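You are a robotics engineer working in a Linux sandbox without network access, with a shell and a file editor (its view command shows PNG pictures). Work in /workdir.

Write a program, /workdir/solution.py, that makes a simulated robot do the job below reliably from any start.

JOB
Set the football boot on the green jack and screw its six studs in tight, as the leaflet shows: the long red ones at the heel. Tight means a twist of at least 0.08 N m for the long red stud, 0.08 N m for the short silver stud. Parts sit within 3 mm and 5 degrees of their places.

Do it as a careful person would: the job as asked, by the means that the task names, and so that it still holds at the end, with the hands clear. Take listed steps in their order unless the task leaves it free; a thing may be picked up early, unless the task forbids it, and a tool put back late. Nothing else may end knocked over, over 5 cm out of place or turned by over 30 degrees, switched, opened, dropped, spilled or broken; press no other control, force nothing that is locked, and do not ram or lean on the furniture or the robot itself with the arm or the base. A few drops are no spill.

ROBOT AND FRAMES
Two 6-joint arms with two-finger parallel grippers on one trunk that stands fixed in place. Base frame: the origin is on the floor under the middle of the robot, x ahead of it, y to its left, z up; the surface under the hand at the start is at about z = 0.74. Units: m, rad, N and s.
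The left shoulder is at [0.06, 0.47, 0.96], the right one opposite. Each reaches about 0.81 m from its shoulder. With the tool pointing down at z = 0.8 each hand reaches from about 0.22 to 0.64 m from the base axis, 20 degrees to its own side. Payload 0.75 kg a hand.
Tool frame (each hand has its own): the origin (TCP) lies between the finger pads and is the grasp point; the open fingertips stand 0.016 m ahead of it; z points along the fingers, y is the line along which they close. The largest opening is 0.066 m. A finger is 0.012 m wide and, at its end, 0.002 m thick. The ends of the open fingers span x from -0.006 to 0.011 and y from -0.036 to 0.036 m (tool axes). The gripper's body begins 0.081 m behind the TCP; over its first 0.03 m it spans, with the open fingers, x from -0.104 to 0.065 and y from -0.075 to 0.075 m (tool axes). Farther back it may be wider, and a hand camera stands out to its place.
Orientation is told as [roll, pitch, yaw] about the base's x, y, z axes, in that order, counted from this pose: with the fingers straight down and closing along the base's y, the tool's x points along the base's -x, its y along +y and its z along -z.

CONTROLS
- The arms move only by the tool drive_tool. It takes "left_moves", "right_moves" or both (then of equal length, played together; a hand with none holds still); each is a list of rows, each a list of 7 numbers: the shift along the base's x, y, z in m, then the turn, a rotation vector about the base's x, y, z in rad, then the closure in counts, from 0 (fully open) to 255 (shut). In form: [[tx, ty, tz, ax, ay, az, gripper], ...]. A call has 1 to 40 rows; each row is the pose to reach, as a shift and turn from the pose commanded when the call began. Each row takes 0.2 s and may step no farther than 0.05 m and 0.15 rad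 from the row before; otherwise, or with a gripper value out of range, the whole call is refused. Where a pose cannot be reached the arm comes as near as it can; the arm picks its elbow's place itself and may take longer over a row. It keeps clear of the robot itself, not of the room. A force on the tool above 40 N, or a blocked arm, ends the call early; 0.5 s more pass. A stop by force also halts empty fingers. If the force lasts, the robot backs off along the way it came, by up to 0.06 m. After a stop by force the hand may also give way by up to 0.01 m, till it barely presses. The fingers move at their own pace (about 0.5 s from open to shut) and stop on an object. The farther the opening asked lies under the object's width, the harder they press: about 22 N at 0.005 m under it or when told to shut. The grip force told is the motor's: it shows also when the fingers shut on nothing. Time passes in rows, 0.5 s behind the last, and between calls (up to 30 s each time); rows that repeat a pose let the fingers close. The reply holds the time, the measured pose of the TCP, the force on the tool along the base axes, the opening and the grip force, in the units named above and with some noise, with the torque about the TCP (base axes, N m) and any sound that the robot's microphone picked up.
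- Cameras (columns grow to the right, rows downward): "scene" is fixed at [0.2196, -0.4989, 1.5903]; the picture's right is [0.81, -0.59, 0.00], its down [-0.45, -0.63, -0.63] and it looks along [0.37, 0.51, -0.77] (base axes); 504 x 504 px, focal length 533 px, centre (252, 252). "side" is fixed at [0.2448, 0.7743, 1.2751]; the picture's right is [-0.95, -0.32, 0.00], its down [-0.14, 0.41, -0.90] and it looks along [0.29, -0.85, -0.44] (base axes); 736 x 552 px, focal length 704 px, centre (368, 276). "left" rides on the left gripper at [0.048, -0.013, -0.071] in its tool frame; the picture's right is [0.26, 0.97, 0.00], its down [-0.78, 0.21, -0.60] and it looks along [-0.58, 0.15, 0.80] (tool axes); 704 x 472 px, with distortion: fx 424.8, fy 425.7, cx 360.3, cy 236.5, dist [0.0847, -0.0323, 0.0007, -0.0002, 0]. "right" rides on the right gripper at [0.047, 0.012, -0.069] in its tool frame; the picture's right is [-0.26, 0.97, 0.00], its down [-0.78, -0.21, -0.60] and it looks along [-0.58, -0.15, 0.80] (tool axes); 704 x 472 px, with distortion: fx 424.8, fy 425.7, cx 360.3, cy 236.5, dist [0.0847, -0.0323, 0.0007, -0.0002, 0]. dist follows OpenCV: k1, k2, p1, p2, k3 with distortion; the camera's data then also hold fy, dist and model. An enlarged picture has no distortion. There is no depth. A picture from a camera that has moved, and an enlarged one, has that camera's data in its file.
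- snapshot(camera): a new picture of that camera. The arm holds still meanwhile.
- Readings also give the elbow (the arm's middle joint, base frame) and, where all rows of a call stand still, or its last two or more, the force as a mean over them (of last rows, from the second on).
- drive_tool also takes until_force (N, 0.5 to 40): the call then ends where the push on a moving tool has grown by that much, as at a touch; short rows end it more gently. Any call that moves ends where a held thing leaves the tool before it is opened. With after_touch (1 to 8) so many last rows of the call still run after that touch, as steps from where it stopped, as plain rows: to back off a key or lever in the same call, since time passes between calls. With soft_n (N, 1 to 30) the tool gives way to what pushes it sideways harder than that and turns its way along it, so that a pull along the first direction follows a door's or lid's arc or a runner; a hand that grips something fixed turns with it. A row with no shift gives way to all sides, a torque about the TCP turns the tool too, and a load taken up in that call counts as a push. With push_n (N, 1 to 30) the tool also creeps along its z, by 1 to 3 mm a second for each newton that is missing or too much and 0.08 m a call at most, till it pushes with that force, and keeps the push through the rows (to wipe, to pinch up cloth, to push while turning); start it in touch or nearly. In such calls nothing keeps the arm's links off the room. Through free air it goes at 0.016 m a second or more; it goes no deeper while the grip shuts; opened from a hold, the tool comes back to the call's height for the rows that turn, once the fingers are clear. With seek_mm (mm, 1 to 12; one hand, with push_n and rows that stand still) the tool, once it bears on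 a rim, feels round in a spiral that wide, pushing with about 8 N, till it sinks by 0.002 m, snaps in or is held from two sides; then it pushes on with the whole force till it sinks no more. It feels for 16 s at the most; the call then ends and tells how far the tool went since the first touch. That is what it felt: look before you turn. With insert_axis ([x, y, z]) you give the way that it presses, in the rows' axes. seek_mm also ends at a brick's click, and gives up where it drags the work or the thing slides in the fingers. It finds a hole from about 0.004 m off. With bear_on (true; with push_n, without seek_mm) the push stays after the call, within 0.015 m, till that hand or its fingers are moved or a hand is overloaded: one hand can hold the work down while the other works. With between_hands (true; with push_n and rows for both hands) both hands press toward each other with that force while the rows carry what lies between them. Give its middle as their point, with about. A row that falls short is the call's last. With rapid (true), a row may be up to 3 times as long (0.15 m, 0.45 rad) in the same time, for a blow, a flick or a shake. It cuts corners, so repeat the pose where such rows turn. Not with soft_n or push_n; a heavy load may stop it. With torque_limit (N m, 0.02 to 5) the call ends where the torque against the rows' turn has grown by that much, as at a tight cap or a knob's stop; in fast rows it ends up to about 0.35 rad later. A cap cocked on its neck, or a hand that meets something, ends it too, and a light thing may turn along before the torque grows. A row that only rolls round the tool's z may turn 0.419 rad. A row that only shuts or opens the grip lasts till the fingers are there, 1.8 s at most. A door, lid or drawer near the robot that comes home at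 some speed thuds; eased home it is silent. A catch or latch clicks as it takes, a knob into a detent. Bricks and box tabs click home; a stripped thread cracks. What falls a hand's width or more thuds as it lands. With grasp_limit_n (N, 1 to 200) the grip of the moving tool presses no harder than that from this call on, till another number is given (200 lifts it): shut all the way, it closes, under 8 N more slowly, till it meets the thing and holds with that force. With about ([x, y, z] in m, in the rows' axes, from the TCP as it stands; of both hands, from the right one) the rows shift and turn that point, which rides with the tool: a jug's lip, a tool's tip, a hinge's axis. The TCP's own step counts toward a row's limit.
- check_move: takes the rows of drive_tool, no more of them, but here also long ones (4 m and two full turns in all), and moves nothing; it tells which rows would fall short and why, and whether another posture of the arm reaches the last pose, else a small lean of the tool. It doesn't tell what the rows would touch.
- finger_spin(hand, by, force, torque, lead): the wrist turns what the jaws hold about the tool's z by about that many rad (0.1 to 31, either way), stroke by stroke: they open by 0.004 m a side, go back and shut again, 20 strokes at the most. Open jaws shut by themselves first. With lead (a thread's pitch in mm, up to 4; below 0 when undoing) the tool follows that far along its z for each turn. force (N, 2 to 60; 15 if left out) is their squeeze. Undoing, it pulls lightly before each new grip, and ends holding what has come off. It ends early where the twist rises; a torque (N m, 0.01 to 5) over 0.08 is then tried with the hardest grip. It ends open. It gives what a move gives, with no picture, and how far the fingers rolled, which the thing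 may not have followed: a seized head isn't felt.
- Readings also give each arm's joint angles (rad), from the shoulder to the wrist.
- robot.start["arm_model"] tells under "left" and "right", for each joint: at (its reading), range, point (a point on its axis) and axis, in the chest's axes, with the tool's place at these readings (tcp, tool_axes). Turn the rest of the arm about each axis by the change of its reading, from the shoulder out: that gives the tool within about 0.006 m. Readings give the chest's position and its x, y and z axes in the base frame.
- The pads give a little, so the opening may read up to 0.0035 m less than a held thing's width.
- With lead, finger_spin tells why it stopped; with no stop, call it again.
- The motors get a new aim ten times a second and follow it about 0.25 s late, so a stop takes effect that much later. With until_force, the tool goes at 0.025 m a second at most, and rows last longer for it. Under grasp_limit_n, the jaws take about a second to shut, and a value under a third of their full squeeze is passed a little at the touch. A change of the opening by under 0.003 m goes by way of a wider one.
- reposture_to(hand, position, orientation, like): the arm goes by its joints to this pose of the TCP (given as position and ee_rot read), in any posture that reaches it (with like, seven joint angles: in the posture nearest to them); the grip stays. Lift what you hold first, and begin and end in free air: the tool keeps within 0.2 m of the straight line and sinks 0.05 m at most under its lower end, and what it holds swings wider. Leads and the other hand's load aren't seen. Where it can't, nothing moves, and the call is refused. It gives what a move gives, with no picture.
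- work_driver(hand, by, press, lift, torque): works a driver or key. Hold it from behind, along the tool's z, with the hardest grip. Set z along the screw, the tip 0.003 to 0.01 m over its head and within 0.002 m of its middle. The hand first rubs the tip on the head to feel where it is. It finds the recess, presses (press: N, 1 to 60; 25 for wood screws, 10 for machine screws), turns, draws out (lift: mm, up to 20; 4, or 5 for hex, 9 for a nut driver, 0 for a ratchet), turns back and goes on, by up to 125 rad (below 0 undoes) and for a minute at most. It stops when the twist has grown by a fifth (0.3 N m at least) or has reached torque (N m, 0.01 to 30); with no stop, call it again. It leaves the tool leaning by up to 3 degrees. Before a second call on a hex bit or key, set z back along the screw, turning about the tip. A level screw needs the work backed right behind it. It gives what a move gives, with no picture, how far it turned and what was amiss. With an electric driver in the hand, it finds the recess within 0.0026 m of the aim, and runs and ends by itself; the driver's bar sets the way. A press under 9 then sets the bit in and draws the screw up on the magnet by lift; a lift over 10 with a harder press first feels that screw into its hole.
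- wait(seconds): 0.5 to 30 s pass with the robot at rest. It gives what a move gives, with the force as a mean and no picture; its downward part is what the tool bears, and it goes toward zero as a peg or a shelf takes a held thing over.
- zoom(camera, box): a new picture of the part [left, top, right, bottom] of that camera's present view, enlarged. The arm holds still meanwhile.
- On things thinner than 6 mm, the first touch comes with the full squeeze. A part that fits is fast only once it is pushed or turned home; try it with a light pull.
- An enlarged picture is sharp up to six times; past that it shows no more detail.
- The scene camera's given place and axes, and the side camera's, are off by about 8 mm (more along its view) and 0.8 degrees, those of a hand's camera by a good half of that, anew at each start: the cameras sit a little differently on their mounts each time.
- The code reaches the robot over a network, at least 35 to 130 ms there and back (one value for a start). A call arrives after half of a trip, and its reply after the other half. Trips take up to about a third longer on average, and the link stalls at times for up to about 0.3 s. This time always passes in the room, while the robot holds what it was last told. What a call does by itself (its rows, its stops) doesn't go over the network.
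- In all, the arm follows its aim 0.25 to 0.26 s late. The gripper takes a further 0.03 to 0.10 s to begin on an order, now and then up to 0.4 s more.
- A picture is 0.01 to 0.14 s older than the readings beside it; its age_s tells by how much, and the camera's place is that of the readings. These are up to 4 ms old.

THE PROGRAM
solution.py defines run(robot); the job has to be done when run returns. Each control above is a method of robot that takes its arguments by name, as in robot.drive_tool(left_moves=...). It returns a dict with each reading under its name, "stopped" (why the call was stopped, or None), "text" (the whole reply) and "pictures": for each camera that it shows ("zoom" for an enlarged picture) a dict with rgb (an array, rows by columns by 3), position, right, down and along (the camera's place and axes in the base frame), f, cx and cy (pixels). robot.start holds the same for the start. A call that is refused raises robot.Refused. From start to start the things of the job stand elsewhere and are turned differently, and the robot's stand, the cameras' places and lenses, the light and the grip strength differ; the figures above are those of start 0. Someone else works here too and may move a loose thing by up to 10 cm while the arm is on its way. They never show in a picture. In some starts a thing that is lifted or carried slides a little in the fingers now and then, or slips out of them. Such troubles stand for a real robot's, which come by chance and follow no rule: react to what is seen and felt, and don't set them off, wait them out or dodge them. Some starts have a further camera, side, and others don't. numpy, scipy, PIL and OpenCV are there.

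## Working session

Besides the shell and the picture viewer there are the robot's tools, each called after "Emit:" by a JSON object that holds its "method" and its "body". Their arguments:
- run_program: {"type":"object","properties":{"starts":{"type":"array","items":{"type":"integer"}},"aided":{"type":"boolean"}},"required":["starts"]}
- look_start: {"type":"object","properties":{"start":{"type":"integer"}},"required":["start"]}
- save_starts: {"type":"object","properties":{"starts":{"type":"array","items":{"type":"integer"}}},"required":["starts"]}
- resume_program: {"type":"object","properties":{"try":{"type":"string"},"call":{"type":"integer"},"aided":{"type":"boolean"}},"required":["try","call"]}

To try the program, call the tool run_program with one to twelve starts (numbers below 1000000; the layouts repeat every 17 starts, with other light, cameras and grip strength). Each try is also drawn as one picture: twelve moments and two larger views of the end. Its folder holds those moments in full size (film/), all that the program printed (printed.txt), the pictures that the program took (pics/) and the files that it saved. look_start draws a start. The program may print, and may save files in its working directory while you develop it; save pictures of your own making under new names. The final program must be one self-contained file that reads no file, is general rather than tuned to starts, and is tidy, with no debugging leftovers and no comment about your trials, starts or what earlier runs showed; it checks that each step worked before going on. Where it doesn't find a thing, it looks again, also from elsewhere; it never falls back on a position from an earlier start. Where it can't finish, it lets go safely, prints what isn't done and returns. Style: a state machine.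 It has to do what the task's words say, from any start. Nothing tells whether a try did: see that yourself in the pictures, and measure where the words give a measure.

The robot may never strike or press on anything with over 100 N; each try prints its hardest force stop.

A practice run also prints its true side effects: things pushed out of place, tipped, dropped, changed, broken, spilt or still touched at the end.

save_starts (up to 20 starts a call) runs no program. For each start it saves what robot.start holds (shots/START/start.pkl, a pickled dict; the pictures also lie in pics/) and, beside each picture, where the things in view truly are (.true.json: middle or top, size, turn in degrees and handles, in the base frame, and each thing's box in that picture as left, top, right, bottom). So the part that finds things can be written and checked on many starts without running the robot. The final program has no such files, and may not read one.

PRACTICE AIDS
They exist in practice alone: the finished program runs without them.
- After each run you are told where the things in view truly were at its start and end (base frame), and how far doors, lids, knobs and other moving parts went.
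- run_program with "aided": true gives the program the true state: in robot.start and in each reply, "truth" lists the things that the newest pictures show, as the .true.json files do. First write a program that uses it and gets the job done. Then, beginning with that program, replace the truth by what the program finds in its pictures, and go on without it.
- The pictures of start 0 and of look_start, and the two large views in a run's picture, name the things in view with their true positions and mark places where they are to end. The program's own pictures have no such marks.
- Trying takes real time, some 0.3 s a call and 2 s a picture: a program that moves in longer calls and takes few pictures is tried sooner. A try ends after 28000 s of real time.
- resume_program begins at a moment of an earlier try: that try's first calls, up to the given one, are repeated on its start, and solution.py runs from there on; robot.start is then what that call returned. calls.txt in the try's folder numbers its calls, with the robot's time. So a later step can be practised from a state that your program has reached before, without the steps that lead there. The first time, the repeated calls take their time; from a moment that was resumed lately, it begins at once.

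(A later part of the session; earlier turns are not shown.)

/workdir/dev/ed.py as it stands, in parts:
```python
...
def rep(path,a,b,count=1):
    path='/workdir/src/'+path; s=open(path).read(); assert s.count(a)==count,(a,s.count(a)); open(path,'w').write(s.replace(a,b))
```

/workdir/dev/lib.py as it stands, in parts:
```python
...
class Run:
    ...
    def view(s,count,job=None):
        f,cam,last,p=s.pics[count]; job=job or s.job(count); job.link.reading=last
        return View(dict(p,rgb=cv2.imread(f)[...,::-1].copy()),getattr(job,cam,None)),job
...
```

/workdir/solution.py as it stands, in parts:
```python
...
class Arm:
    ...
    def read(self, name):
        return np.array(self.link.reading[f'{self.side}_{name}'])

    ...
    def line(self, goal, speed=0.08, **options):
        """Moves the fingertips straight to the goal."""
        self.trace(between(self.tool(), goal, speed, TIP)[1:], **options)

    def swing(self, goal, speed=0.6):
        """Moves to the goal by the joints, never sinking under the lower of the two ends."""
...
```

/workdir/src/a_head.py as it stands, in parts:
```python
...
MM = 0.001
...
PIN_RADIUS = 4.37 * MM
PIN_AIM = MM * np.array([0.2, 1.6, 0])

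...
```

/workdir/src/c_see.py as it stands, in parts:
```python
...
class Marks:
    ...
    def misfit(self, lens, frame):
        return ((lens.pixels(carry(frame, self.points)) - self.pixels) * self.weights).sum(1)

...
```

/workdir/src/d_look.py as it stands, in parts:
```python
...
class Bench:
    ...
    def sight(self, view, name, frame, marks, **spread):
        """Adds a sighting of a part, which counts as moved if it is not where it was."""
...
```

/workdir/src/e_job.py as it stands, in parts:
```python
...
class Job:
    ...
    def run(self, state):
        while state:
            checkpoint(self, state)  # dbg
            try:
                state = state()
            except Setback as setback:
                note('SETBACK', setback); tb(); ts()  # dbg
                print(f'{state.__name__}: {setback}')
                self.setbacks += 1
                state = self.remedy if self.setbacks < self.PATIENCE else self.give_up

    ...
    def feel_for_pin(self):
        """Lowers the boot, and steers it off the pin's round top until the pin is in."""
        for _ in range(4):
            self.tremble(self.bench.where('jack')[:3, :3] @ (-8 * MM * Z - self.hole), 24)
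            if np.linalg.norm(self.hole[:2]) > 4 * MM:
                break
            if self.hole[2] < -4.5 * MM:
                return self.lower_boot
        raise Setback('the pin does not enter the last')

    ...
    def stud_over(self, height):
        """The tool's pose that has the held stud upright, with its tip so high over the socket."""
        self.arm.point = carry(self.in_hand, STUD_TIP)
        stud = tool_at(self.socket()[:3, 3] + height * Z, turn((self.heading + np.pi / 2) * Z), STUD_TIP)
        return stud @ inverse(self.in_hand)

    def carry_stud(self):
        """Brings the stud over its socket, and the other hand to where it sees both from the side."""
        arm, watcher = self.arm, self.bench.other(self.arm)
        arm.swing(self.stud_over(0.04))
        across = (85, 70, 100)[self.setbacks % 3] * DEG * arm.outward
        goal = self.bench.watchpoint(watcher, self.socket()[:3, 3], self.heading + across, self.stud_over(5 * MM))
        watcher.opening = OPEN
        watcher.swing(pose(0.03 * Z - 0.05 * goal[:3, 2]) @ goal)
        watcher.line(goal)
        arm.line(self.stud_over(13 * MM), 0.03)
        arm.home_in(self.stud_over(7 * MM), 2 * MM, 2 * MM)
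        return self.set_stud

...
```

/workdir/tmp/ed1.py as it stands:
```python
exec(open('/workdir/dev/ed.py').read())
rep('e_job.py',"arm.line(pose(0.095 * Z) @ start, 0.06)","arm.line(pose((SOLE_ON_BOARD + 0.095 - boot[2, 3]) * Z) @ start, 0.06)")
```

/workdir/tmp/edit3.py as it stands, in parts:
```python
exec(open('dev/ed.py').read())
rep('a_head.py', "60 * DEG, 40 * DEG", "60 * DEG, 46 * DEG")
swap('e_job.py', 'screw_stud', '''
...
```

```bash
cd /workdir && cat src/c_see.py
```

```text
# ---------------------------------------------------------------- pictures

class Lens:
    """Maps between points in a camera's frame and its pixels."""

    def __init__(self, picture):
        self.size = np.array(picture['rgb'].shape[1::-1])
        self.focal = np.array([picture['f'], picture.get('fy', picture['f'])])
        self.centre = np.array([picture['cx'], picture['cy']])
        self.distortion = np.array(picture.get('dist', np.zeros(5)), float)

    def bend(self, flat):
        k1, k2, p1, p2, k3 = self.distortion
        x, y = flat[..., 0], flat[..., 1]
        r = np.minimum(x * x + y * y, 1.5)
        radial = 1 + r * (k1 + r * (k2 + r * k3))
        return np.stack([x * radial + 2 * p1 * x * y + p2 * (r + 2 * x * x),
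                         y * radial + 2 * p2 * x * y + p1 * (r + 2 * y * y)], -1)

    def pixels(self, points):
        flat = points[..., :2] / np.maximum(points[..., 2:], 0.005)
        return self.centre + self.focal * self.bend(np.clip(flat, -5, 5))

    def rays(self, pixels):
        bent = (np.asarray(pixels, float) - self.centre) / self.focal
        flat = bent.copy()
        for _ in range(6):
            flat += bent - self.bend(flat)
        return np.concatenate([flat, np.ones_like(flat[..., :1])], -1)

    def clear_of_fingers(self, mount, gap, margin):
        """Mask of the pixels that the fingers do not hide."""
        hidden = np.zeros(self.size[::-1], np.uint8)
        for side in (1, -1):
            outer = TIP_NEAR + TIP_THICKNESS * Y
            corners = np.array([outer + 0.02 * OUTER_EDGE, outer, TIP_NEAR, TIP_FAR,
                                TIP_FAR + 0.02 * INNER_EDGE, TIP_NEAR + 0.02 * INNER_EDGE * [-0.6, 1, 1]])
            spots = self.pixels(carry(inverse(mount), (corners + gap / 2 * Y) * [1, side, 1]))
            for end, tip in ((0, 1), (4, 3), (5, 2)):
                spots[end] += 1200 * unit(spots[end] - spots[tip])
            cv2.fillConvexPoly(hidden, cv2.convexHull(spots.astype(np.int32)), 1)
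        hidden[[0, -1]] = hidden[:, [0, -1]] = 1
        return cv2.distanceTransform(1 - hidden, cv2.DIST_L2, 3) > margin


def sample(image, pixels, order=1):
    """The image's values at pixel coordinates, which count from the picture's corner."""
    return ndimage.map_coordinates(image, [pixels[..., 1] - 0.5, pixels[..., 0] - 0.5],
                                   order=order, mode='nearest')


class View:
    """A picture, and the pose of the camera that took it."""

    def __init__(self, picture, arm=None):
        self.lens, self.arm = Lens(picture), arm
        self.rgb = cv2.GaussianBlur(picture['rgb'].astype(np.float32), (0, 0), 0.8)
        self.red, self.green, self.blue = np.moveaxis(self.rgb, -1, 0)
        axes = np.array([picture['right'], picture['down'], picture['along']]).T
        self.told = pose(picture['position'], Rotation.from_matrix(axes).as_matrix())
        self.clear = np.ones(self.red.shape, bool)
        if arm:
            self.joints = arm.joints(self.told @ inverse(from_vector(MOUNTS[arm.side])))
            self.gap = float(arm.read('finger_gap'))
            self.clear = self.lens.clear_of_fingers(arm.mount(), self.gap, self.lens.focal[0] / 140)

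    def camera(self):
        return self.arm.tool(self.joints) @ self.arm.mount() if self.arm else self.told

    def pixels(self, points):
        return self.lens.pixels(carry(inverse(self.camera()), points))

    def on_plane(self, pixels, frame):
        """Where pixels lie on the frame's xy plane, and the area that each covers there."""
        camera = inverse(frame) @ self.camera()
        rays = self.lens.rays(pixels) @ camera[:3, :3].T
        drop = np.maximum(-rays[..., 2], 0.02)
        depth = camera[2, 3] / drop
        return camera[:3, 3] + depth[..., None] * rays, depth ** 2 / drop / self.lens.focal.prod()

    def shows(self, pixels):
        return sample(self.clear, pixels, 0)

    def cyan(self):
        return (self.blue - self.red > 0.25 * self.blue + 5) & (self.green - self.red > 25) \
            & (self.blue > 0.92 * self.green)

    def dark_green(self):
        return (self.green > 1.15 * self.red + 3) & (self.green > 1.03 * self.blue)

    def scarlet(self):
        return (self.red > 2.3 * self.green + 10) & (self.red > 2.0 * self.blue)

    def warmth(self):
        return np.log((self.red + 4) / (self.blue + 4))


def blobs(mask, least=1):
    """The connected parts of a mask, each as the pixels of its points."""
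    labels, _ = ndimage.label(mask)
    parts = []
    for label, box in enumerate(ndimage.find_objects(labels), 1):
        rows, columns = np.nonzero(labels[box] == label)
        if len(rows) >= least:
            parts.append(np.c_[columns + box[1].start, rows + box[0].start] + 0.5)
    return parts


def largest_patch(view, mask, height):
    """Area, and level pose along its length, of the largest patch of a mask within the arms' range."""
    best = 0.0, None
    for part in blobs(ndimage.binary_opening(mask, iterations=2), 60):
        points, areas = view.on_plane(part, pose(height * Z))
        middle = np.average(points, axis=0, weights=areas)
        spread, axes = np.linalg.eigh(np.cov(points[:, :2].T, aweights=areas))
        if 0.25 < middle[0] < 0.72 and abs(middle[1]) < 0.6 and spread[1] < 0.1 ** 2 and areas.sum() > best[0]:
            best = areas.sum(), pose(middle + height * Z, turn((heading_of(axes[:, 1]) - np.pi / 2) * Z))
    return best


def match_pattern(model, seen, tolerance):
    """Lays a flat pattern over seen points; gives the shift and turn and the pairs of indices."""
    model, seen = model[:, 0] + 1j * model[:, 1], seen[:, 0] + 1j * seen[:, 1]
    guesses = [(1, 0)] + [(1, s - m) for m in model for s in seen]
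    for a, b in zip(*np.triu_indices(len(model), 1)):
        span = model[b] - model[a]
        alike = np.abs(np.abs(seen[:, None] - seen) - abs(span)) < 2 * tolerance
        for c, d in zip(*np.nonzero(alike)):
            spin = np.exp(1j * np.angle((seen[d] - seen[c]) / span))
            guesses.append((spin, (seen[c] + seen[d] - spin * (model[a] + model[b])) / 2))
    best = -np.inf, np.eye(4), []
    for spin, shift in guesses if len(seen) else []:
        laid = spin * model + shift
        distance = np.abs(laid[:, None] - seen)
        near = distance.min(1) < tolerance
        moved = min(np.abs(laid - model).mean() / 0.06, 1)
        score = np.sum(1 - 0.3 * distance.min(1)[near] / tolerance) - 0.6 * moved
        if score > best[0]:
            best = (score, pose([shift.real, shift.imag, 0], turn(np.angle(spin) * Z)),
                    [(k, distance[k].argmin()) for k in np.flatnonzero(near)])
    return best[1:]


class Marks:
    """Points of a part, each seen on a line in the picture: through a pixel, across a normal."""

    def __init__(self, points, pixels, normals, noise):
        self.points, self.pixels, self.weights = points, pixels, normals / noise

    @classmethod
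    def spots(cls, points, pixels, noise):
        return cls(np.repeat(points, 2, 0), np.repeat(pixels, 2, 0),
                   np.tile(np.eye(2), (len(points), 1)), noise)

    def misfit(self, lens, frame):
        return ((lens.pixels(carry(frame, self.points)) - self.pixels) * self.weights).sum(1)

    def linearised(self, lens, frame, slack):
        """Misfit and its slope by the part's pose, with stray marks weighted down."""
        misfit = self.misfit(lens, frame)
        slope = np.array([self.misfit(lens, frame @ from_vector(1e-6 * e)) - misfit for e in np.eye(6)]).T / 1e-6
        weight = 1 / np.sqrt(1 + (misfit / slack) ** 2)
        return misfit * weight, slope * weight[:, None]

    def fit(self, lens, frame, expected, spread, slack=2.0):
        """The part's pose in the camera that fits the marks and, loosely, the expected pose."""
        firmness = np.linalg.inv(spread)
        for loosened in (30, 10, 3, 1, 1, 1):
            misfit, slope = self.linearised(lens, frame, slack * loosened)
            pull = firmness @ to_vector(inverse(expected) @ frame)
            frame = frame @ from_vector(-np.linalg.solve(slope.T @ slope + firmness, slope.T @ misfit + pull))
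        return frame


def edge_normals(lens, frame, outline):
    """Pixels of an outline (points, tangents, outward directions) and its outward normals there."""
    points, tangents, outwards = outline
    pixels = lens.pixels(carry(frame, points))
    along = unit(lens.pixels(carry(frame, points + 1e-4 * tangents)) - pixels)
    normals = along[:, ::-1] * [1, -1]
    outward = lens.pixels(carry(frame, points + 1e-4 * outwards)) - pixels
    return pixels, normals * np.sign((outward * normals).sum(1))[:, None]


def edge_marks(image, clear, lens, frame, outline, reach, contrast, noise):
    """Finds where the image falls most steeply across an outline, within so many pixels."""
    pixels, normals = edge_normals(lens, frame, outline)
    steps = np.arange(-reach, reach + 0.1, 0.2)
    profiles = sample(image, pixels[:, None] + steps[:, None] * normals[:, None])
    fall = -5 * ndimage.gaussian_filter1d(profiles, 4, axis=1, order=1, mode='nearest')
    found = pixels + steps[fall.argmax(1), None] * normals
    good = (fall.max(1) > contrast) & sample(clear, found, 0)
    return Marks(outline[0][good], found[good], normals[good], noise)


def slide_onto(mask, lens, frame, outline, reach):
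    """Shifts a part across the view to where its outline best rims the mask."""
    pixels, normals = edge_normals(lens, frame, outline)
    steps = np.arange(-reach, reach + 1, 3.0)
    shifts = np.stack(np.meshgrid(steps, steps), -1).reshape(-1, 1, 2)
    soft = cv2.GaussianBlur(mask.astype(np.float32), (0, 0), 3)
    score = (sample(soft, pixels + shifts - 5 * normals) - sample(soft, pixels + shifts + 5 * normals)).sum(1)
    depth = carry(frame, outline[0])[:, 2].mean()
    return pose([*(shifts[score.argmax(), 0] / lens.focal * depth), 0]) @ frame


def finger_outline(gap):
    rows = []
    for side in ([1, 1, 1], [1, -1, 1]):
        for start, along, outward, lengths in (
                (TIP_NEAR + TIP_THICKNESS * Y, OUTER_EDGE, Y, np.linspace(2, 22, 10)),
                (TIP_NEAR, -X, Z, np.linspace(2.5, 7.5, 4)),
                (TIP_FAR, INNER_EDGE, -Y, np.linspace(2, 22, 10))):
            rows += [np.array([start + s * MM * along + gap / 2 * Y, along, outward]) * side for s in lengths]
    return np.moveaxis(rows, 1, 0)


def jack_outline(eye):
    """Where the jack's green ends, seen from the eye: at the plate's rim, the washers and the pin."""
    rows, radius = [], PLATE_ROUNDING
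    for outward, count in ((X, 14), (-X, 14), (Y, 7), (-Y, 7)):
        along = np.cross(Z, outward)
        core = outward * (PLATE - radius)
        core = core + Z * (radius if (eye - core) @ outward > radius else PLATE[2] - radius)
        normal = unit(np.cross(along, eye - core))
        normal *= np.sign(normal @ outward)
        half = np.abs(along) @ PLATE - 8 * MM
        rows += [(core + radius * normal + s * along, along, normal) for s in np.linspace(-half, half, count)]
    for bolt in BOLTS:
        for angle in np.arange(12) * 30 * DEG:
            spoke = turn(angle * Z)[:, 0]
            facing = spoke @ unit(eye - bolt)
            if facing > -0.35:
                rows.append((bolt + WASHER * spoke + MM * Z * (facing < 0), np.cross(Z, spoke), -spoke))
    across = unit(np.cross(Z, eye - PIN_TOP))
    if unit(eye - PIN_TOP)[2] < 0.93:
        rows += [(PIN_TOP + side * PIN_RADIUS * across - depth * MM * Z, Z, -side * across)
                 for side in (1, -1) for depth in (4, 7, 10, 13)]
    up = unit(np.cross(eye - PIN_TOP, across))
    crown = PIN_TOP + np.cross(Z, across) * (PIN_RADIUS - 2 * MM) + 2 * MM * (up - Z)
    rows += [(crown + s * MM * across, across, -up) for s in (-0.5, 0, 0.5)]
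    return np.moveaxis(rows, 1, 0)


def ring(radius, height, count=24, phase=0.0):
    angles = phase + 2 * np.pi * np.arange(count) / count
    return np.c_[radius * np.cos(angles), radius * np.sin(angles), np.full(count, height)]


def hexagon(height):
    return ring(FLATS / np.sqrt(3), height, 6, 30 * DEG)


def hull_centre(pixels):
    moments = cv2.moments(cv2.convexHull(pixels.astype(np.float32)))
    return np.array([moments['m10'], moments['m01']]) / max(moments['m00'], 1e-9)


def socket_spots(view, sole):
    """Middles of the brass-ringed holes in the cyan sole, which lies near the given pose."""
    blue, blueness = cv2.GaussianBlur(view.blue, (0, 0), 1), view.blue - view.red
    near_cyan = ndimage.maximum_filter(np.where(view.cyan(), blue, 0), 41)
    pits = np.argwhere((blue == ndimage.minimum_filter(blue, 7)) & (blue < 0.75 * near_cyan) & view.clear)
    steps = np.linspace(-1, 1, 41) * SOCKET_BOSS
    disc = np.array([[x, y, 0] for x in steps for y in steps if np.hypot(x, y) <= SOCKET_BOSS])
    frame, places = inverse(view.camera()) @ sole, []
    for place in view.on_plane(pits[:, ::-1] + 0.5, sole)[0]:
        for share in (0.3, 0.6, 0.8, 0.9, 0.9):
            rim = view.lens.pixels(carry(frame, place + ring(SOCKET_BOSS, 0)))
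            level = np.percentile(sample(blueness, rim), 70)
            if level < 30 or np.mean(sample(blueness, rim) > 0.4 * level) < share:
                break
            patch = sample(blueness, view.lens.pixels(carry(frame, place + disc)))
            weight = np.clip((0.8 - patch / level) / 0.6, 0, 1) + 1e-6
            place = place + np.average(disc, axis=0, weights=weight)
        else:
            size = weight.mean() * (SOCKET_BOSS / SOCKET_RING) ** 2
            if 0.55 < size < 2.05 and view.shows(rim).all() and all(np.linalg.norm(place - p) > 0.01 for p in places):
                places.append(place)
    return view.lens.pixels(carry(frame, np.reshape(places, (-1, 3))))


def stud_spots(view, plane):
    """Middles and colours of the stud-sized red and silver patches on wood just under a plane."""
    height = (inverse(plane) @ view.camera())[2, 3]
    window = int(28 * MM * view.lens.focal[0] / max(height, 0.1)) | 1
    warmth = np.where(view.clear & ~view.scarlet(), view.warmth(), 0)
    wood = ndimage.grey_closing(ndimage.grey_opening(warmth, window // 5 | 1), window)
    spots, colours = [], []
    for colour, mask in (('red', view.scarlet()), ('silver', (warmth < wood - 0.22) & ~view.scarlet())):
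        for part in blobs(ndimage.binary_fill_holes(ndimage.binary_closing(mask, iterations=2)), 20):
            hull = cv2.convexHull(part.astype(np.float32))
            spot = hull_centre(part)
            place = carry(plane, view.on_plane(spot, plane)[0])
            depth = carry(inverse(view.camera()), place)[2]
            width, length = np.sort(cv2.minAreaRect(hull)[1]) * depth / view.lens.focal[0]
            alone = all(np.linalg.norm(spot - other) > window / 4 for other in spots)
            if 9 * MM < width and 13 * MM < length < 30 * MM and view.shows(part).all() and alone \
                    and np.median(sample(wood, part)) > 0.3:
                spots.append(spot)
                colours.append(colour)
    return np.reshape(spots, (-1, 2)), colours


def coloured_part(colour):
    """Corners of the part of a stud that shows its colour; silver flats mirror what is round them."""
    top = STUD_HEIGHT[colour]
    flats = [hexagon(0)] if colour == 'red' else []
    return np.vstack([hexagon(HEX_HEIGHT), ring(5.2 * MM, top - 1.5 * MM), ring(3.5 * MM, top), *flats])


class CloseUp:
    """The edges in an enlarged picture, on which the edges of parts can be laid."""

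    def __init__(self, view):
        self.view, self.camera = view, view.camera()
        self.offset = np.zeros(2)
        shade = np.sqrt(cv2.GaussianBlur(view.rgb, (0, 0), 1.0) + 8)
        slope = (cv2.Sobel(shade, cv2.CV_32F, 1, 0) + 1j * cv2.Sobel(shade, cv2.CV_32F, 0, 1)) / 8
        power = (np.abs(slope) ** 2).sum(2)
        # Each pixel's edge as a complex number: twice its angle, and a size that levels off at 1.
        field = -(slope ** 2).sum(2) / (ndimage.maximum_filter(power, 5) + 6 * np.median(power) + 0.002)
        self.field = ndimage.gaussian_filter(field, 1.5)

    def pixels(self, points):
        return self.view.lens.pixels(carry(inverse(self.camera), points)) + self.offset

    def slope(self, point):
        """Pixels per metre that the point moves along each axis."""
        return (self.pixels(point + MM * np.eye(3)) - self.pixels(point)).T / MM

    def lay(self, edges_of, frame, reach):
        """How well a part's edges fit near the given pose, and the shift in pixels that this takes."""
        ends = self.pixels(carry(frame, edges_of(carry(inverse(frame), self.camera[:3, 3]))))
        along = (ends[:, 1] - ends[:, 0]) @ [1, 1j]
        margin = int(reach * np.linalg.norm(self.slope(frame[:3, 3])[0]))
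        padded = np.pad(self.field, margin)
        score = np.zeros((2 * margin + 1,) * 2)
        for (column, row), way in zip(ends.mean(1).astype(int), along.conj() ** 2 / np.abs(along)):
            if 0 <= row < self.field.shape[0] and 0 <= column < self.field.shape[1]:
                score += (way * padded[row:row + len(score), column:column + len(score)]).real
        best = np.unravel_index(score.argmax(), score.shape)
        return score.max() / np.abs(along).sum(), np.array(best[::-1]) - margin


def arc(points, keep=True):
    """The edges of a closed line that are to be kept."""
    return np.stack([points, np.roll(points, -1, 0)], 1)[keep & np.ones(len(points), bool)]


def stretch_of(start, end, count=10):
    return arc(np.linspace(start, end, count + 1))[:-1]


def near_arc(radius, eye, reach):
    return arc(ring(radius, 0, 48), ring(1, 0, 48) @ unit(eye * [1, 1, 0]) > -reach)


def boss_edges(eye):
    """The edges of the boss round a socket that show from the eye under a stud that is down."""
    across = BOSS_RADIUS * unit(np.cross(Z, eye))
    return np.vstack([near_arc(BOSS_RADIUS, eye, 0.1), *(stretch_of(0 * Z, -4 * MM * Z) + [[[across]], [[-across]]])])


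def socket_edges(eye):
    """The edges of a socket that show from the eye under a stud that is not yet screwed in."""
    return np.vstack([near_arc(SOCKET_BORE, eye, 0.3), near_arc(SOCKET_RING, eye, 0.3), boss_edges(eye)[::2]])


def stud_edges(eye):
    """The edges of a stud's hexagon, and of its shank, that face the eye."""
    corners, toward, edges = hexagon(0), unit(eye * [1, 1, 0]), []
    facing = (corners + np.roll(corners, -1, 0)) @ toward > 0.15 * FLATS
    for k, corner in enumerate(corners):
        if facing[k]:
            edges += [stretch_of(corner, corners[(k + 1) % 6]) + height * Z for height in (0, HEX_HEIGHT)]
        if facing[k] or facing[k - 1]:
            edges.append(stretch_of(corner, corner + HEX_HEIGHT * Z))
    hidden = FLATS / 2 * eye[2] / (eye @ toward)
    if hidden < 0.7 * SHANK_LENGTH:
        edges += [stretch_of(-hidden * Z, -0.8 * SHANK_LENGTH * Z) + side * SHANK_RADIUS * np.cross(Z, toward)
                  for side in (1, -1)]
    return np.vstack(edges)


# The search for a held stud: about which axis, by how many degrees, and how many mm far.
HELD_STUD_TURNS = ((X, range(-12, 13, 4), 5), (Y, range(-4, 5, 2), 1.5), (Z, range(-6, 7, 3), 1.5), (X, range(-2, 3), 1))


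def stud_at_socket(close_ups, socket, stud, edges_of=socket_edges, turns=HELD_STUD_TURNS):
    """A stud's pose, measured from the socket that shows beside it; None if either does not show."""
    for close_up in close_ups:
        score, close_up.offset = close_up.lay(edges_of, socket, 9 * MM)
        note('socket %.2f' % score, close_up.offset / np.linalg.norm(close_up.slope(socket[:3, 3])[0]) * 1000)  # dbg
        if score < 0.2:
            return None
    for axis, angles, reach in turns:
        poses = [stud @ pose(axes=turn(angle * DEG * axis)) for angle in angles]
        fits = [[close_up.lay(stud_edges, frame, reach * MM) for close_up in close_ups] for frame in poses]
        best = np.argmax([sum(score for score, _ in fit) - 0.001 * abs(angle) for fit, angle in zip(fits, angles)])
        scores, shifts = zip(*fits[best])
        slopes = [close_up.slope(stud[:3, 3]) for close_up in close_ups] + [100 * np.eye(3)[:2]]
        shifts = [*shifts, 100 * (socket - stud)[:2, 3]]
        stud = pose(np.linalg.lstsq(np.vstack(slopes), np.hstack(shifts), rcond=None)[0]) @ poses[best]
    note('stud', np.array(scores), np.hstack(shifts))  # dbg
    return stud if min(scores) > 0.17 else None


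def stud_in_socket(close_up, socket, height):
    """The pose of a stud that stands about so high in a socket, turned any way; None if none shows."""
    turns = (Z, range(-30, 30, 6), 4), (Z, (-3, 0, 3), 1)
    stud = stud_at_socket([close_up], socket, socket @ pose(height * Z), boss_edges, turns)
    return stud if stud is not None and np.linalg.norm((stud - socket)[:2, 3]) < MM else None


def rolled(boot, roll):
    """The boot's pose when it has rolled, within the jack's play, about the line from the pin to the fork."""
    return boot @ about(LAST_HOLE, roll * ROLL_AXIS)


def boot_roll(close_up, boot, heights):
    """How far the boot, with studs standing so high in some sockets, has rolled; None if it does not show."""
    def sole_edges(eye):
        bare, stud = arc(ring(SOCKET_RING, 0, 24)), near_arc(1.05 * FLATS / 2, eye, 0.3)
        return np.vstack([np.vstack([boss_edges(eye - place), stud + heights[k] * Z if k in heights else bare]) + place
                          for k, place in enumerate(SOCKETS)])

    score, roll = max((close_up.lay(sole_edges, rolled(boot, roll), 2 * MM)[0], roll)
                      for roll in np.linspace(-8, 8, 33) * DEG)
    note('roll %.1f score %.2f' % (roll / DEG, score), (100 * np.array([close_up.lay(sole_edges, rolled(boot, r * DEG), 2 * MM)[0] for r in range(-7, 8)])).astype(int))  # dbg
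    return roll if score > 0.2 else None


# ---------------------------------------------------------------- survey

class Survey:
    """Finds the arms' calibrations and the parts' poses that best fit all sightings so far."""

    JITTER = np.r_[[0.15 * MM] * 3, [0.0006] * 3]

    def __init__(self, arms):
        self.arms = arms
        self.guesses = []
        self.sightings = []
        self.spread = np.concatenate([Arm.SPREAD for _ in arms])
        self.values = np.zeros(len(self.spread))
        self.covariance = np.diag(self.spread ** 2)

    def add_part(self, guess, height=0.006, tilt=0.002):
        """Takes in a part that rests near the guessed pose; gives its number."""
        self.guesses.append(guess)
        self.spread = np.r_[self.spread, 0.03, 0.03, height, tilt, tilt, 0.2]
        self.values = np.r_[self.values, np.zeros(6)]
        self.adjust(1)
        return len(self.guesses) - 1

    def columns(self, part):
        start = 18 * len(self.arms) + 6 * part
        return slice(start, start + 6)

    def where(self, part):
        return self.guesses[part] @ from_vector(self.values[self.columns(part)])

    def relative(self, arm, joints, part):
        """A part's pose in an arm's camera and its slope by all values; no part means the fingers."""
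        frame, points, axes = arm.chain(joints + arm.calibration[:6])
        base = arm.base()
        camera = base @ frame @ arm.mount()
        body = base @ frame if part is None else self.where(part)

        def turns(points, axes):
            return -np.vstack([(np.cross(axes, body[:3, 3] - points) @ body[:3, :3]).T, (axes @ body[:3, :3]).T])

        def shifts(axes):
            return -np.vstack([(axes @ body[:3, :3]).T, np.zeros((3, 3))])

        slope = np.zeros((6, len(self.values)))
        own = slope[:, 18 * self.arms.index(arm):]
        own[:, 12:18] = np.hstack([shifts(camera[:3, :3].T), turns(camera[:3, 3], camera[:3, :3].T)])
        if part is not None:
            own[:, :12] = np.hstack([turns(carry(base, points), axes @ base[:3, :3].T),
                                     shifts(np.eye(3)), turns(arm.shoulder, np.eye(3))])
            slope[:, self.columns(part)] = np.eye(6)
        return inverse(camera) @ body, slope

    def jitter(self, frame):
        """Covariance of a part's pose in a camera that comes from the camera's unsteadiness."""
        axes = frame[:3, :3].T
        lever = np.block([[axes, axes @ np.cross(np.eye(3), frame[:3, 3]).T], [np.zeros((3, 3)), axes]])
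        return lever * self.JITTER ** 2 @ lever.T

    def expect(self, view, part):
        """The pose that a part should have in a view, and its covariance."""
        frame, slope = self.relative(view.arm, view.joints, part)
        return frame, slope @ self.covariance @ slope.T + self.jitter(frame)

    def weigh(self, view, frame, marks):
        """Boils marks down to six weighted equations for the part's pose near the given one."""
        misfit, slope = marks.linearised(view.lens, frame, 2.0)
        basis, slope = np.linalg.qr(slope)
        scale = np.linalg.inv(np.linalg.cholesky(np.eye(len(slope)) + slope @ self.jitter(frame) @ slope.T))
        return scale @ basis.T @ misfit, scale @ slope

    def surprise(self, view, part, frame, marks):
        """By how many standard deviations a sighting disagrees with the earlier ones."""
        expected, spread = self.expect(view, part)
        misfit, weight = self.weigh(view, frame, marks)
        misfit = misfit + weight @ to_vector(inverse(frame) @ expected)
        return np.sqrt(misfit @ np.linalg.solve(np.eye(len(misfit)) + weight @ spread @ weight.T, misfit))

    def add_sighting(self, view, part, frame, marks):
        self.sightings.append((view.arm, view.joints, part, frame, *self.weigh(view, frame, marks)))
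        self.adjust(2)

    def adjust(self, rounds):
        for _ in range(rounds):
            firmness, pull = np.diag(self.spread ** -2.0), self.values / self.spread ** 2
            for arm, joints, part, frame, misfit, weight in self.sightings:
                expected, slope = self.relative(arm, joints, part)
                slope = weight @ slope
                firmness += slope.T @ slope
                pull += slope.T @ (misfit + weight @ to_vector(inverse(frame) @ expected))
            self.covariance = np.linalg.inv(firmness)
            self.values = self.values - self.covariance @ pull
            for number, arm in enumerate(self.arms):
                arm.calibration = self.values[18 * number:18 * number + 18]
```

```bash
cd /workdir && cat src/d_look.py; cat dev/ed.py; cat dev/pin.py
```

```text
# ---------------------------------------------------------------- looking

class Bench:
    """What is known of the boot, the jack and the stud block, and the ways to look at them."""

    HAND = np.array([[x, y, z] for x, z in ((-0.104, -0.081), (0.075, -0.06), (0, 0.017), (0, -0.2))
                     for y in (-0.06, 0.06)])

    def __init__(self, arms):
        self.arms = arms
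        self.survey = Survey(arms)
        self.parts = {}
        self.stock = dict.fromkeys(range(len(SEATS)))
        self.random = np.random.default_rng(0)

    def where(self, name):
        return self.survey.where(self.parts[name])

    def put(self, name, guess, **spread):
        self.parts[name] = self.survey.add_part(guess, **spread)

    def viewpoint(self, arm, points, heading, lean, distance, floor):
        """A pose of the tool, about as wished and over the floor, whose camera sees the points."""
        count, middle, mount = 6000, points.mean(0), arm.mount()
        off = self.random.normal(size=(count, 4))
        angles = [heading, -lean, 0] + off[:, :3] * [25 * DEG, 12 * DEG, 12 * DEG]
        axes = Rotation.from_euler('ZYZ', angles).as_matrix() @ leaning(0, 0)
        clear = arm.lens.clear_of_fingers(mount, arm.opening, 22)
        aimed = arm.lens.size * self.random.uniform((0.3, 0.2), (0.7, 0.7), (count, 2))
        sight = carry(mount, unit(arm.lens.rays(aimed)) * distance * np.exp(0.25 * off[:, 3:]))
        places = middle - np.einsum('nij,nj->ni', axes, sight)
        in_tool = np.einsum('nji,nkj->nki', axes, points - places[:, None])
        hidden = 1 - sample(clear, arm.lens.pixels(carry(inverse(mount), in_tool)), 0).mean(1)
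        hand = places[:, None] + np.einsum('nij,kj->nki', axes, self.HAND)
        stretch = np.linalg.norm(places - HAND_LENGTH * axes[:, :, 2] - arm.shoulder, axis=1)
        other = carry(self.other(arm).tool(), self.HAND)
        room = np.linalg.norm(hand[:, :, None] - other, axis=-1).min((1, 2))
        free = ((hand[..., 2].min(1) > floor) & (hand[..., 0].min(1) > 0.16) & (hand[..., 0].max(1) < 0.64)
                & (room > 0.09) & (stretch > 0.27) & (stretch < EASY_REACH - 0.008))
        cost = 40 * hidden + (off ** 2).sum(1)
        for k in sorted(np.flatnonzero(free), key=cost.__getitem__)[:60]:
            if arm.solve(pose(places[k], axes[k])) is not None:
                return pose(places[k], axes[k])
        raise Setback(f'the {arm.side} hand finds no place to look from')

    def watchpoint(self, arm, place, heading, worker):
        """A pose of the tool, clear of the working one, that looks flatly at a place about along the heading."""
        options, busy = [], carry(worker, finger_backs(FLATS))[:, None]
        for aside, distance, lean in product(range(-24, 25, 8), (0.18, 0.195, 0.21, 0.24), (48, 53)):
            axes = leaning(heading + aside * DEG, lean * DEG)
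            eye = place - distance * turn((heading + aside * DEG) * Z) @ turn(16 * DEG * Y) @ X
            goal = tool_at(eye, axes, arm.mount()[:3, 3])
            joints = arm.solve(goal)
            room = np.linalg.norm(carry(goal, finger_backs(OPEN)) - busy, axis=-1).min()
            if joints is not None and joints[4] > 0.25 and arm.stretch(goal) < EASY_REACH and room > 0.044:
                options.append((abs(aside) + 200 * distance + lean, goal))
        if not options:
            raise Setback(f'the {arm.side} hand finds no place to watch from')
        return min(options, key=lambda option: option[0])[1]

    def other(self, arm):
        return self.arms[1 - self.arms.index(arm)]

    def look(self, arm, points, aside=0.0, lean=0.0, distance=0.25, floor=TABLE + 0.19):
        heading = arm.bearing(points.mean(0)) + aside
        arm.swing(self.viewpoint(arm, points, heading, lean, distance, floor))
        return arm.snapshot()

    def see_fingers(self, views):
        """Finds how the camera sits on its hand from the outline of the fingers."""
        view, fits = views[-1], []
        bright = np.max([each.rgb.max(2) for each in views], axis=0)
        dark, outline = bright < 0.42 * np.median(bright[20:70, 200:500]), finger_outline(view.gap)
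        expected, spread = self.survey.expect(view, None)
        for depth in (0, -8, 8, -16, 16):
            frame = slide_onto(dark, view.lens, pose(depth * MM * Z) @ expected, outline, 60)
            for reach in (22, 12, 6, 3):
                marks = edge_marks(-bright, np.ones_like(dark), view.lens, frame, outline, reach, 8, 0.5)
                frame = marks.fit(view.lens, frame, expected, spread)
            fits.append((np.sum(np.abs(marks.misfit(view.lens, frame)) < 2), frame, marks))
        fitting, frame, marks = max(fits, key=lambda fit: fit[0])
        note('fingers', view.arm.side, [int(f[0]) for f in fits], to_vector(inverse(expected) @ frame) * 1000)  # dbg
        if fitting >= 36:
            self.survey.add_sighting(view, None, frame, marks)
        return fitting >= 36

    def spot(self, name, views):
        """The rough pose of a part from the view that shows most of it; None if none shows it."""
        if name == 'block':
            return self.spot_block(views)
        colour, height, area = {'boot': (View.cyan, SOLE_ON_BOARD, SOLE_AREA),
                                'jack': (View.dark_green, TABLE + PLATE[2], 4 * PLATE[0] * PLATE[1])}[name]
        seen, guess = max((largest_patch(view, colour(view) & view.clear, height) for view in views),
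                          key=lambda patch: patch[0])
        note('spot', name, seen / area, None if guess is None else to_vector(guess))  # dbg
        if seen < 0.2 * area:
            return None
        if guess[1, 1] > 0:
            guess = guess @ pose(axes=turn(np.pi * Z))
        return guess @ pose(-PLATE[2] * Z * (name == 'jack'))

    def match_studs(self, view, block):
        """The block's pose, in the plane of the given one, that fits its studs, and each seat's spot and colour."""
        plane, seats = block @ pose(STUD_MIDDLE), list(self.stock)
        spots, colours = stud_spots(view, plane)
        shift, pairs = match_pattern(SEATS[seats], view.on_plane(spots, plane)[0], 7 * MM)
        return block @ shift, {seats[seat]: (spots[k], colours[k]) for seat, k in pairs
                               if self.stock[seats[seat]] in (None, colours[k])}

    def spot_block(self, views):
        before = self.where('block') if 'block' in self.parts else pose(BLOCK_TOP * Z)
        block, studs = max((self.match_studs(view, before) for view in views), key=lambda match: len(match[1]))
        note('spot block', len(studs), to_vector(block))  # dbg
        return block if len(studs) >= min(len(self.stock), 4) else None

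    def socket_marks(self, view, sole, tolerance, reach=np.inf):
        """The sockets in a view of a sole that lies in the plane of the given pose, and its pose there."""
        spots = socket_spots(view, sole)
        places = view.on_plane(spots, sole)[0]
        near = np.linalg.norm(places[:, None] - SOCKETS, axis=-1).min(1) < reach
        shift, pairs = match_pattern(SOCKETS, places[near], tolerance)
        sockets, found = np.reshape(pairs, (-1, 2)).astype(int).T
        noise = max(0.15, 0.07 * MM * view.lens.focal[0] / np.linalg.norm((view.camera() - sole)[:3, 3]))
        return Marks.spots(SOCKETS[sockets], spots[near][found], noise), sole @ shift

    def sight(self, view, name, frame, marks, **spread):
        """Adds a sighting of a part, which counts as moved if it is not where it was."""
        surprise = self.survey.surprise(view, self.parts[name], frame, marks)
        note('sight', name, view.arm.side, len(marks.points), 'surprise %.1f' % surprise, 'misfit %.2f' % np.std(marks.misfit(view.lens, frame)), to_vector(inverse(self.survey.expect(view, self.parts[name])[0]) @ frame) * 1000)  # dbg
        if surprise > 9:
            before, now = self.where(name), view.camera() @ frame
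            swivel = heading_of(now[:3, 1]) - heading_of(before[:3, 1])
            self.put(name, pose([*now[:2, 3], before[2, 3]], turn(swivel * Z) @ before[:3, :3]), **spread)
            if self.survey.surprise(view, self.parts[name], frame, marks) > 9:
                return False
        self.survey.add_sighting(view, self.parts[name], frame, marks)
        return True

    def see_boot(self, view, least=5, reach=np.inf):
        """Adds a sighting of the boot if so many sockets show within reach of their places."""
        marks, sole = self.socket_marks(view, self.where('boot'), 14 * MM, reach)
        if len(marks.points) < 2 * least:
            note('boot not seen', len(marks.points) // 2)  # dbg
            return False
        spread = self.survey.expect(view, self.parts['boot'])[1] + MOVED
        frame = inverse(view.camera()) @ sole
        frame = marks.fit(view.lens, frame, frame, spread)
        return np.abs(marks.misfit(view.lens, frame)).max() < 6 and self.sight(view, 'boot', frame, marks)

    def boot_near(self, view, guess, least=4):
        """The pose of a boot that need not be level, if it shows near the guessed pose; else None."""
        spread = np.diag([0.02, 0.02, 0.02, 0.2, 0.1, 0.1]) ** 2
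        for tolerance in (16 * MM, 4 * MM):
            marks, sole = self.socket_marks(view, guess, tolerance)
            if len(marks.points) < 2 * least:
                return None
            frame = inverse(view.camera()) @ sole
            frame = marks.fit(view.lens, frame, frame, spread)
            guess = view.camera() @ frame
        note('held boot', len(marks.points) // 2, 'misfit %.2f' % np.abs(marks.misfit(view.lens, frame)).max())  # dbg
        return guess if np.sort(np.abs(marks.misfit(view.lens, frame)))[2 * least - 1] < 4 else None

    def see_tilted_boot(self, view):
        """Takes the boot in anew when it does not stand level, as after a fall."""
        guess = self.where('boot')
        for roll in (0, -35 * DEG, 35 * DEG):
            boot = self.boot_near(view, guess @ pose(axes=turn(roll * Y)), 5)
            if boot is not None:
                self.put('boot', boot, tilt=0.05)
                return self.see_boot(view)
        return False

    def see_block(self, view):
        """Finds the block by the studs that it should still hold; tells whether they show."""
        block, studs = self.match_studs(view, self.where('block'))
        if len(studs) < min(len(self.stock), 3 if all(self.stock.values()) else 6):
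            note('block not seen', list(studs))  # dbg
            return False
        frame = inverse(view.camera()) @ block
        points = SEATS[list(studs)] + STUD_MIDDLE
        pixels = view.lens.pixels(carry(frame, points)) + [
            spot - hull_centre(view.lens.pixels(carry(frame, SEATS[seat] + coloured_part(colour))))
            for seat, (spot, colour) in studs.items()]
        marks = Marks.spots(points, pixels, 0.4 * MM * view.lens.focal[0] / carry(frame, points)[:, 2].mean())
        frame = marks.fit(view.lens, frame, frame, self.survey.expect(view, self.parts['block'])[1] + MOVED)
        if np.abs(marks.misfit(view.lens, frame)).max() > 6 or not self.sight(view, 'block', frame, marks, height=0.002):
            note('block does not fit', marks.misfit(view.lens, frame))  # dbg
            return False
        self.stock.update({seat: colour for seat, (_, colour) in studs.items()})
        return True

    def see_detail(self, close_up, name, detail, edges_of):
        """Adds a sighting of a stud or a socket, at the given pose on its part, if it shows about there."""
        view, frame = close_up.view, self.where(name) @ detail
        score, shift = close_up.lay(edges_of, frame, 7 * MM)
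        scale = np.linalg.norm(close_up.slope(frame[:3, 3])[0])
        marks = Marks.spots(detail[None, :3, 3], close_up.pixels(frame[None, :3, 3]) + shift, 0.25 * MM * scale)
        expected, spread = self.survey.expect(view, self.parts[name])
        frame = marks.fit(view.lens, expected, expected, spread + np.diag([1, 1, 1, 0, 0, 0]) * 0.01 ** 2)
        surprise = self.survey.surprise(view, self.parts[name], frame, marks)
        note('detail', name, view.arm.side, 'score %.2f surprise %.1f' % (score, surprise), shift / scale * 1000)  # dbg
        if score < 0.22 or surprise > 9:
            return False
        self.survey.add_sighting(view, self.parts[name], frame, marks)
        return True

    def see_jack(self, view):
        expected, spread = self.survey.expect(view, self.parts['jack'])
        starts, reaches, fits = [expected], (6, 3), []
        if np.trace(spread[:3, :3]) > (2 * MM) ** 2:
            outline, reaches = jack_outline(inverse(expected)[:3, 3]), (25, 18, 12, 8, 5, 3)
            starts = [slide_onto(view.dark_green(), view.lens, expected @ pose(axes=turn(swivel * Z)), outline, 75)
                      for swivel in (0, -0.15, 0.15, -0.3, 0.3) if swivel ** 2 < 4 * spread[5, 5]]
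        for frame in starts:
            for reach in reaches:
                marks = edge_marks(view.green - 1.15 * view.red, view.clear, view.lens, frame,
                                   jack_outline(inverse(frame)[:3, 3]), reach, 4, 0.6)
                frame = marks.fit(view.lens, frame, expected, spread)
            fits.append((np.sum(np.abs(marks.misfit(view.lens, frame)) < 2), frame, marks))
        fitting, frame, marks = max(fits, key=lambda fit: fit[0])
        note('jack', view.arm.side, [int(f[0]) for f in fits], len(marks.points), to_vector(inverse(expected) @ frame) * 1000)  # dbg
        if fitting < 45 or self.survey.surprise(view, self.parts['jack'], frame, marks) > 9:
            draw('jack', view, marks, frame); note('jack not seen')  # dbg
            return False
        self.survey.add_sighting(view, self.parts['jack'], frame, marks)
        return True


import re
def swap(path, name, new):
    """replace def/class `name` (any indentation) by new text"""
    path='/workdir/src/'+path
    s=open(path).read(); ms=list(re.finditer(r'^( *)(def|class) '+name+r'\b',s,re.M)); assert len(ms)==1,(name,len(ms)); m=ms[0]; ind=len(m.group(1))
    lines=s[m.start():].splitlines(True); n=1; last=1
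    while n<len(lines) and (not lines[n].strip() or len(lines[n])-len(lines[n].lstrip())>ind):
        n+=1
        if lines[n-1].strip(): last=n
    if new.strip(): open(path,'w').write(s[:m.start()]+new.strip('\n')+'\n'+''.join(lines[last:]))
    else: open(path,'w').write(s[:m.start()]+''.join(lines[n:]))
def rep(path,a,b,count=1):
    path='/workdir/src/'+path; s=open(path).read(); assert s.count(a)==count,(a,s.count(a)); open(path,'w').write(s.replace(a,b))
import glob,re,sys,numpy as np
np.set_printoptions(precision=2,suppress=True,linewidth=200)
ok=[];bad=[]
for d in sorted(glob.glob('/workdir/runs/'+sys.argv[1]+'_*')):
    L=open(d+'/notes.txt').read().splitlines(); last=None
    f=lambda l:np.array([float(x) for x in re.search(r'hole-pin \[(.*?)\]',l).group(1).split()]+[float(x) for x in re.search(r'in jack \[(.*?)\]',l).group(1).split()[3:5]])
    for i,l in enumerate(L):
        if 'hole-pin' in l: last=f(l)
        if '= feel_for_pin' in l:
            n=f([x for x in L[i:] if 'hole-pin' in x][0]); (ok if n[2]<-2 else bad).append(np.r_[last,n])
ok=np.array(ok); print(len(ok),len(bad)); print(ok.mean(0),ok.std(0),ok.min(0),ok.max(0),sep='\n'); print(np.array(bad))
```

```bash
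cd /workdir && cp -r src tmp/src_051 && cat > tmp/e1.py <<'EOF'
exec(open('/workdir/dev/ed.py').read())
rep('a_head.py', "PIN_AIM = MM * np.array([0.2, 1.6, 0])", "PIN_AIM, PIN_IN = MM * np.array([0.7, 1.4, 0]), MM * np.array([0.5, 0, -8])")
rep('e_job.py', "(-8 * MM * Z - self.hole), 24)", "(PIN_IN - self.hole), 24)")
rep('e_job.py', """        arm.swing(self.stud_over(0.04))
        across""", """        arm.swing(self.stud_over(0.04))
        arm.line(self.stud_over(13 * MM), 0.03)
        across""")
rep('e_job.py', """        watcher.line(goal)
        arm.line(self.stud_over(13 * MM), 0.03)
""", """        watcher.line(goal)
""")
rep('e_job.py', "            except Setback as setback:\n", "            except (Setback, np.linalg.LinAlgError) as setback:\n")
rep('c_see.py', "HELD_STUD_TURNS = ((X, range(-12, 13, 4), 5), (Y, range(-4, 5, 2), 1.5), (Z, range(-6, 7, 3), 1.5), (X, range(-2, 3), 1))",
 "HELD_STUD_TURNS = ((X, range(-12, 13, 4), 5), (Y, range(-4, 5, 2), 1.5),\n                   (Z, range(-6, 7, 3), 1.5), (X, range(-2, 3), 1))")
rep('d_look.py', """        if np.abs(marks.misfit(view.lens, frame)).max() > 6 or not self.sight(view, 'block', frame, marks, height=0.002):
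""", """        fits = np.abs(marks.misfit(view.lens, frame)).max() < 6
        if not (fits and self.sight(view, 'block', frame, marks, height=0.002)):
""")
EOF
python tmp/e1.py && python build.py final && awk 'length>120{print FILENAME": "FNR": "length}' solution.py; wc solution.py
python - <<'EOF'
import ast,re
s=open('/workdir/solution.py').read(); t=ast.parse(s)
names=set()
for n in ast.walk(t):
    if isinstance(n,(ast.FunctionDef,ast.ClassDef)): names.add(n.name)
    if isinstance(n,ast.Name) and isinstance(n.ctx,ast.Store) and n.id.isupper(): names.add(n.id)
    if isinstance(n,ast.Attribute) and isinstance(n.ctx,ast.Store): names.add(n.attr)
for n in sorted(names):
    c=len(re.findall(r'\b'+n+r'\b',s))
    if c<2: print(n,c)
EOF
python -m pyflakes solution.py 2>&1 | head; grep -n "note(\|tb()\|ts()\|overlay\|checkpoint\|draw(" solution.py; grep -n "#" solution.py
```

```text
 1910 10920 92446 solution.py
python3.13: No module named pyflakes
272:        joints = self.joints() if joints is None else joints
359:        start = self.joints()
364:            short = np.clip(path[-1] - self.joints(), -0.008, 0.008) * taught * self.LEARNING
370:        path = [self.joints()]
387:        start, end = self.joints(), self.solve(goal)
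406:        frame, points, axes = self.chain(self.joints() + self.calibration[:6])
416:        start = self.joints()
1275:    def withdraw(self, arm):
1454:        arm.follow(arm.joints() + row / rows * step + np.sin(row * np.pi / 3) * [0, 0, 0, 0, 0, 0.008], free=False)
1520:        self.withdraw(arm)
1691:                self.withdraw(self.bench.other(arm))
1705:        self.withdraw(self.arm)
1821:        self.withdraw(arm)
1865:        self.withdraw(arm)
1871:        self.withdraw(self.bench.other(arm))
1875:        self.withdraw(arm)
1893:                    self.withdraw(arm)
1899:                self.withdraw(arm)
20:# Boot frame: y towards the toe, z out of the sole, z = 0 at the sockets' mouths.
35:# Jack frame: on the table under the plate's middle, y towards the fork.
44:# Block frame: the middle of its top, x along it. Stud frame: under the hexagon, x to a flat.
56:# Hand: the corners of a fingertip's inner face, the finger's edges, and the cameras' mounts.
72:# Covariance of the pose of a part that may have been pushed about on the table.
80:# ---------------------------------------------------------------- geometry
166:# ---------------------------------------------------------------- arms
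189:    # Spread of the calibration: joint offsets, the base's pose and the camera's mount.
489:# ---------------------------------------------------------------- pictures
809:        # Each pixel's edge as a complex number: twice its angle, and a size that levels off at 1.
874:# The search for a held stud: about which axis, by how many degrees, and how many mm far.
920:# ---------------------------------------------------------------- survey
1015:# ---------------------------------------------------------------- looking
1233:# ---------------------------------------------------------------- the job
1246:        # The boot: whether it is on the jack, the tool's pose on it, and how it hangs over the pin.
1249:        # The studs: the steps to come, how high they stand in the sockets, and which are tight.
1251:        # The present step: its hand, ends and attitude, the stud's pose in the hand, and the stroke's progress.
1264:    # ------------------------------------------------------------ getting about
1322:    # ------------------------------------------------------------ the boot
1433:        # Out here the shoulder could not lift the boot again, so it keeps still.
1523:    # ------------------------------------------------------------ fetching a stud
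1727:    # ------------------------------------------------------------ screwing a stud in
1824:    # ------------------------------------------------------------ keeping the work in order
1878:    # ------------------------------------------------------------ ending
```

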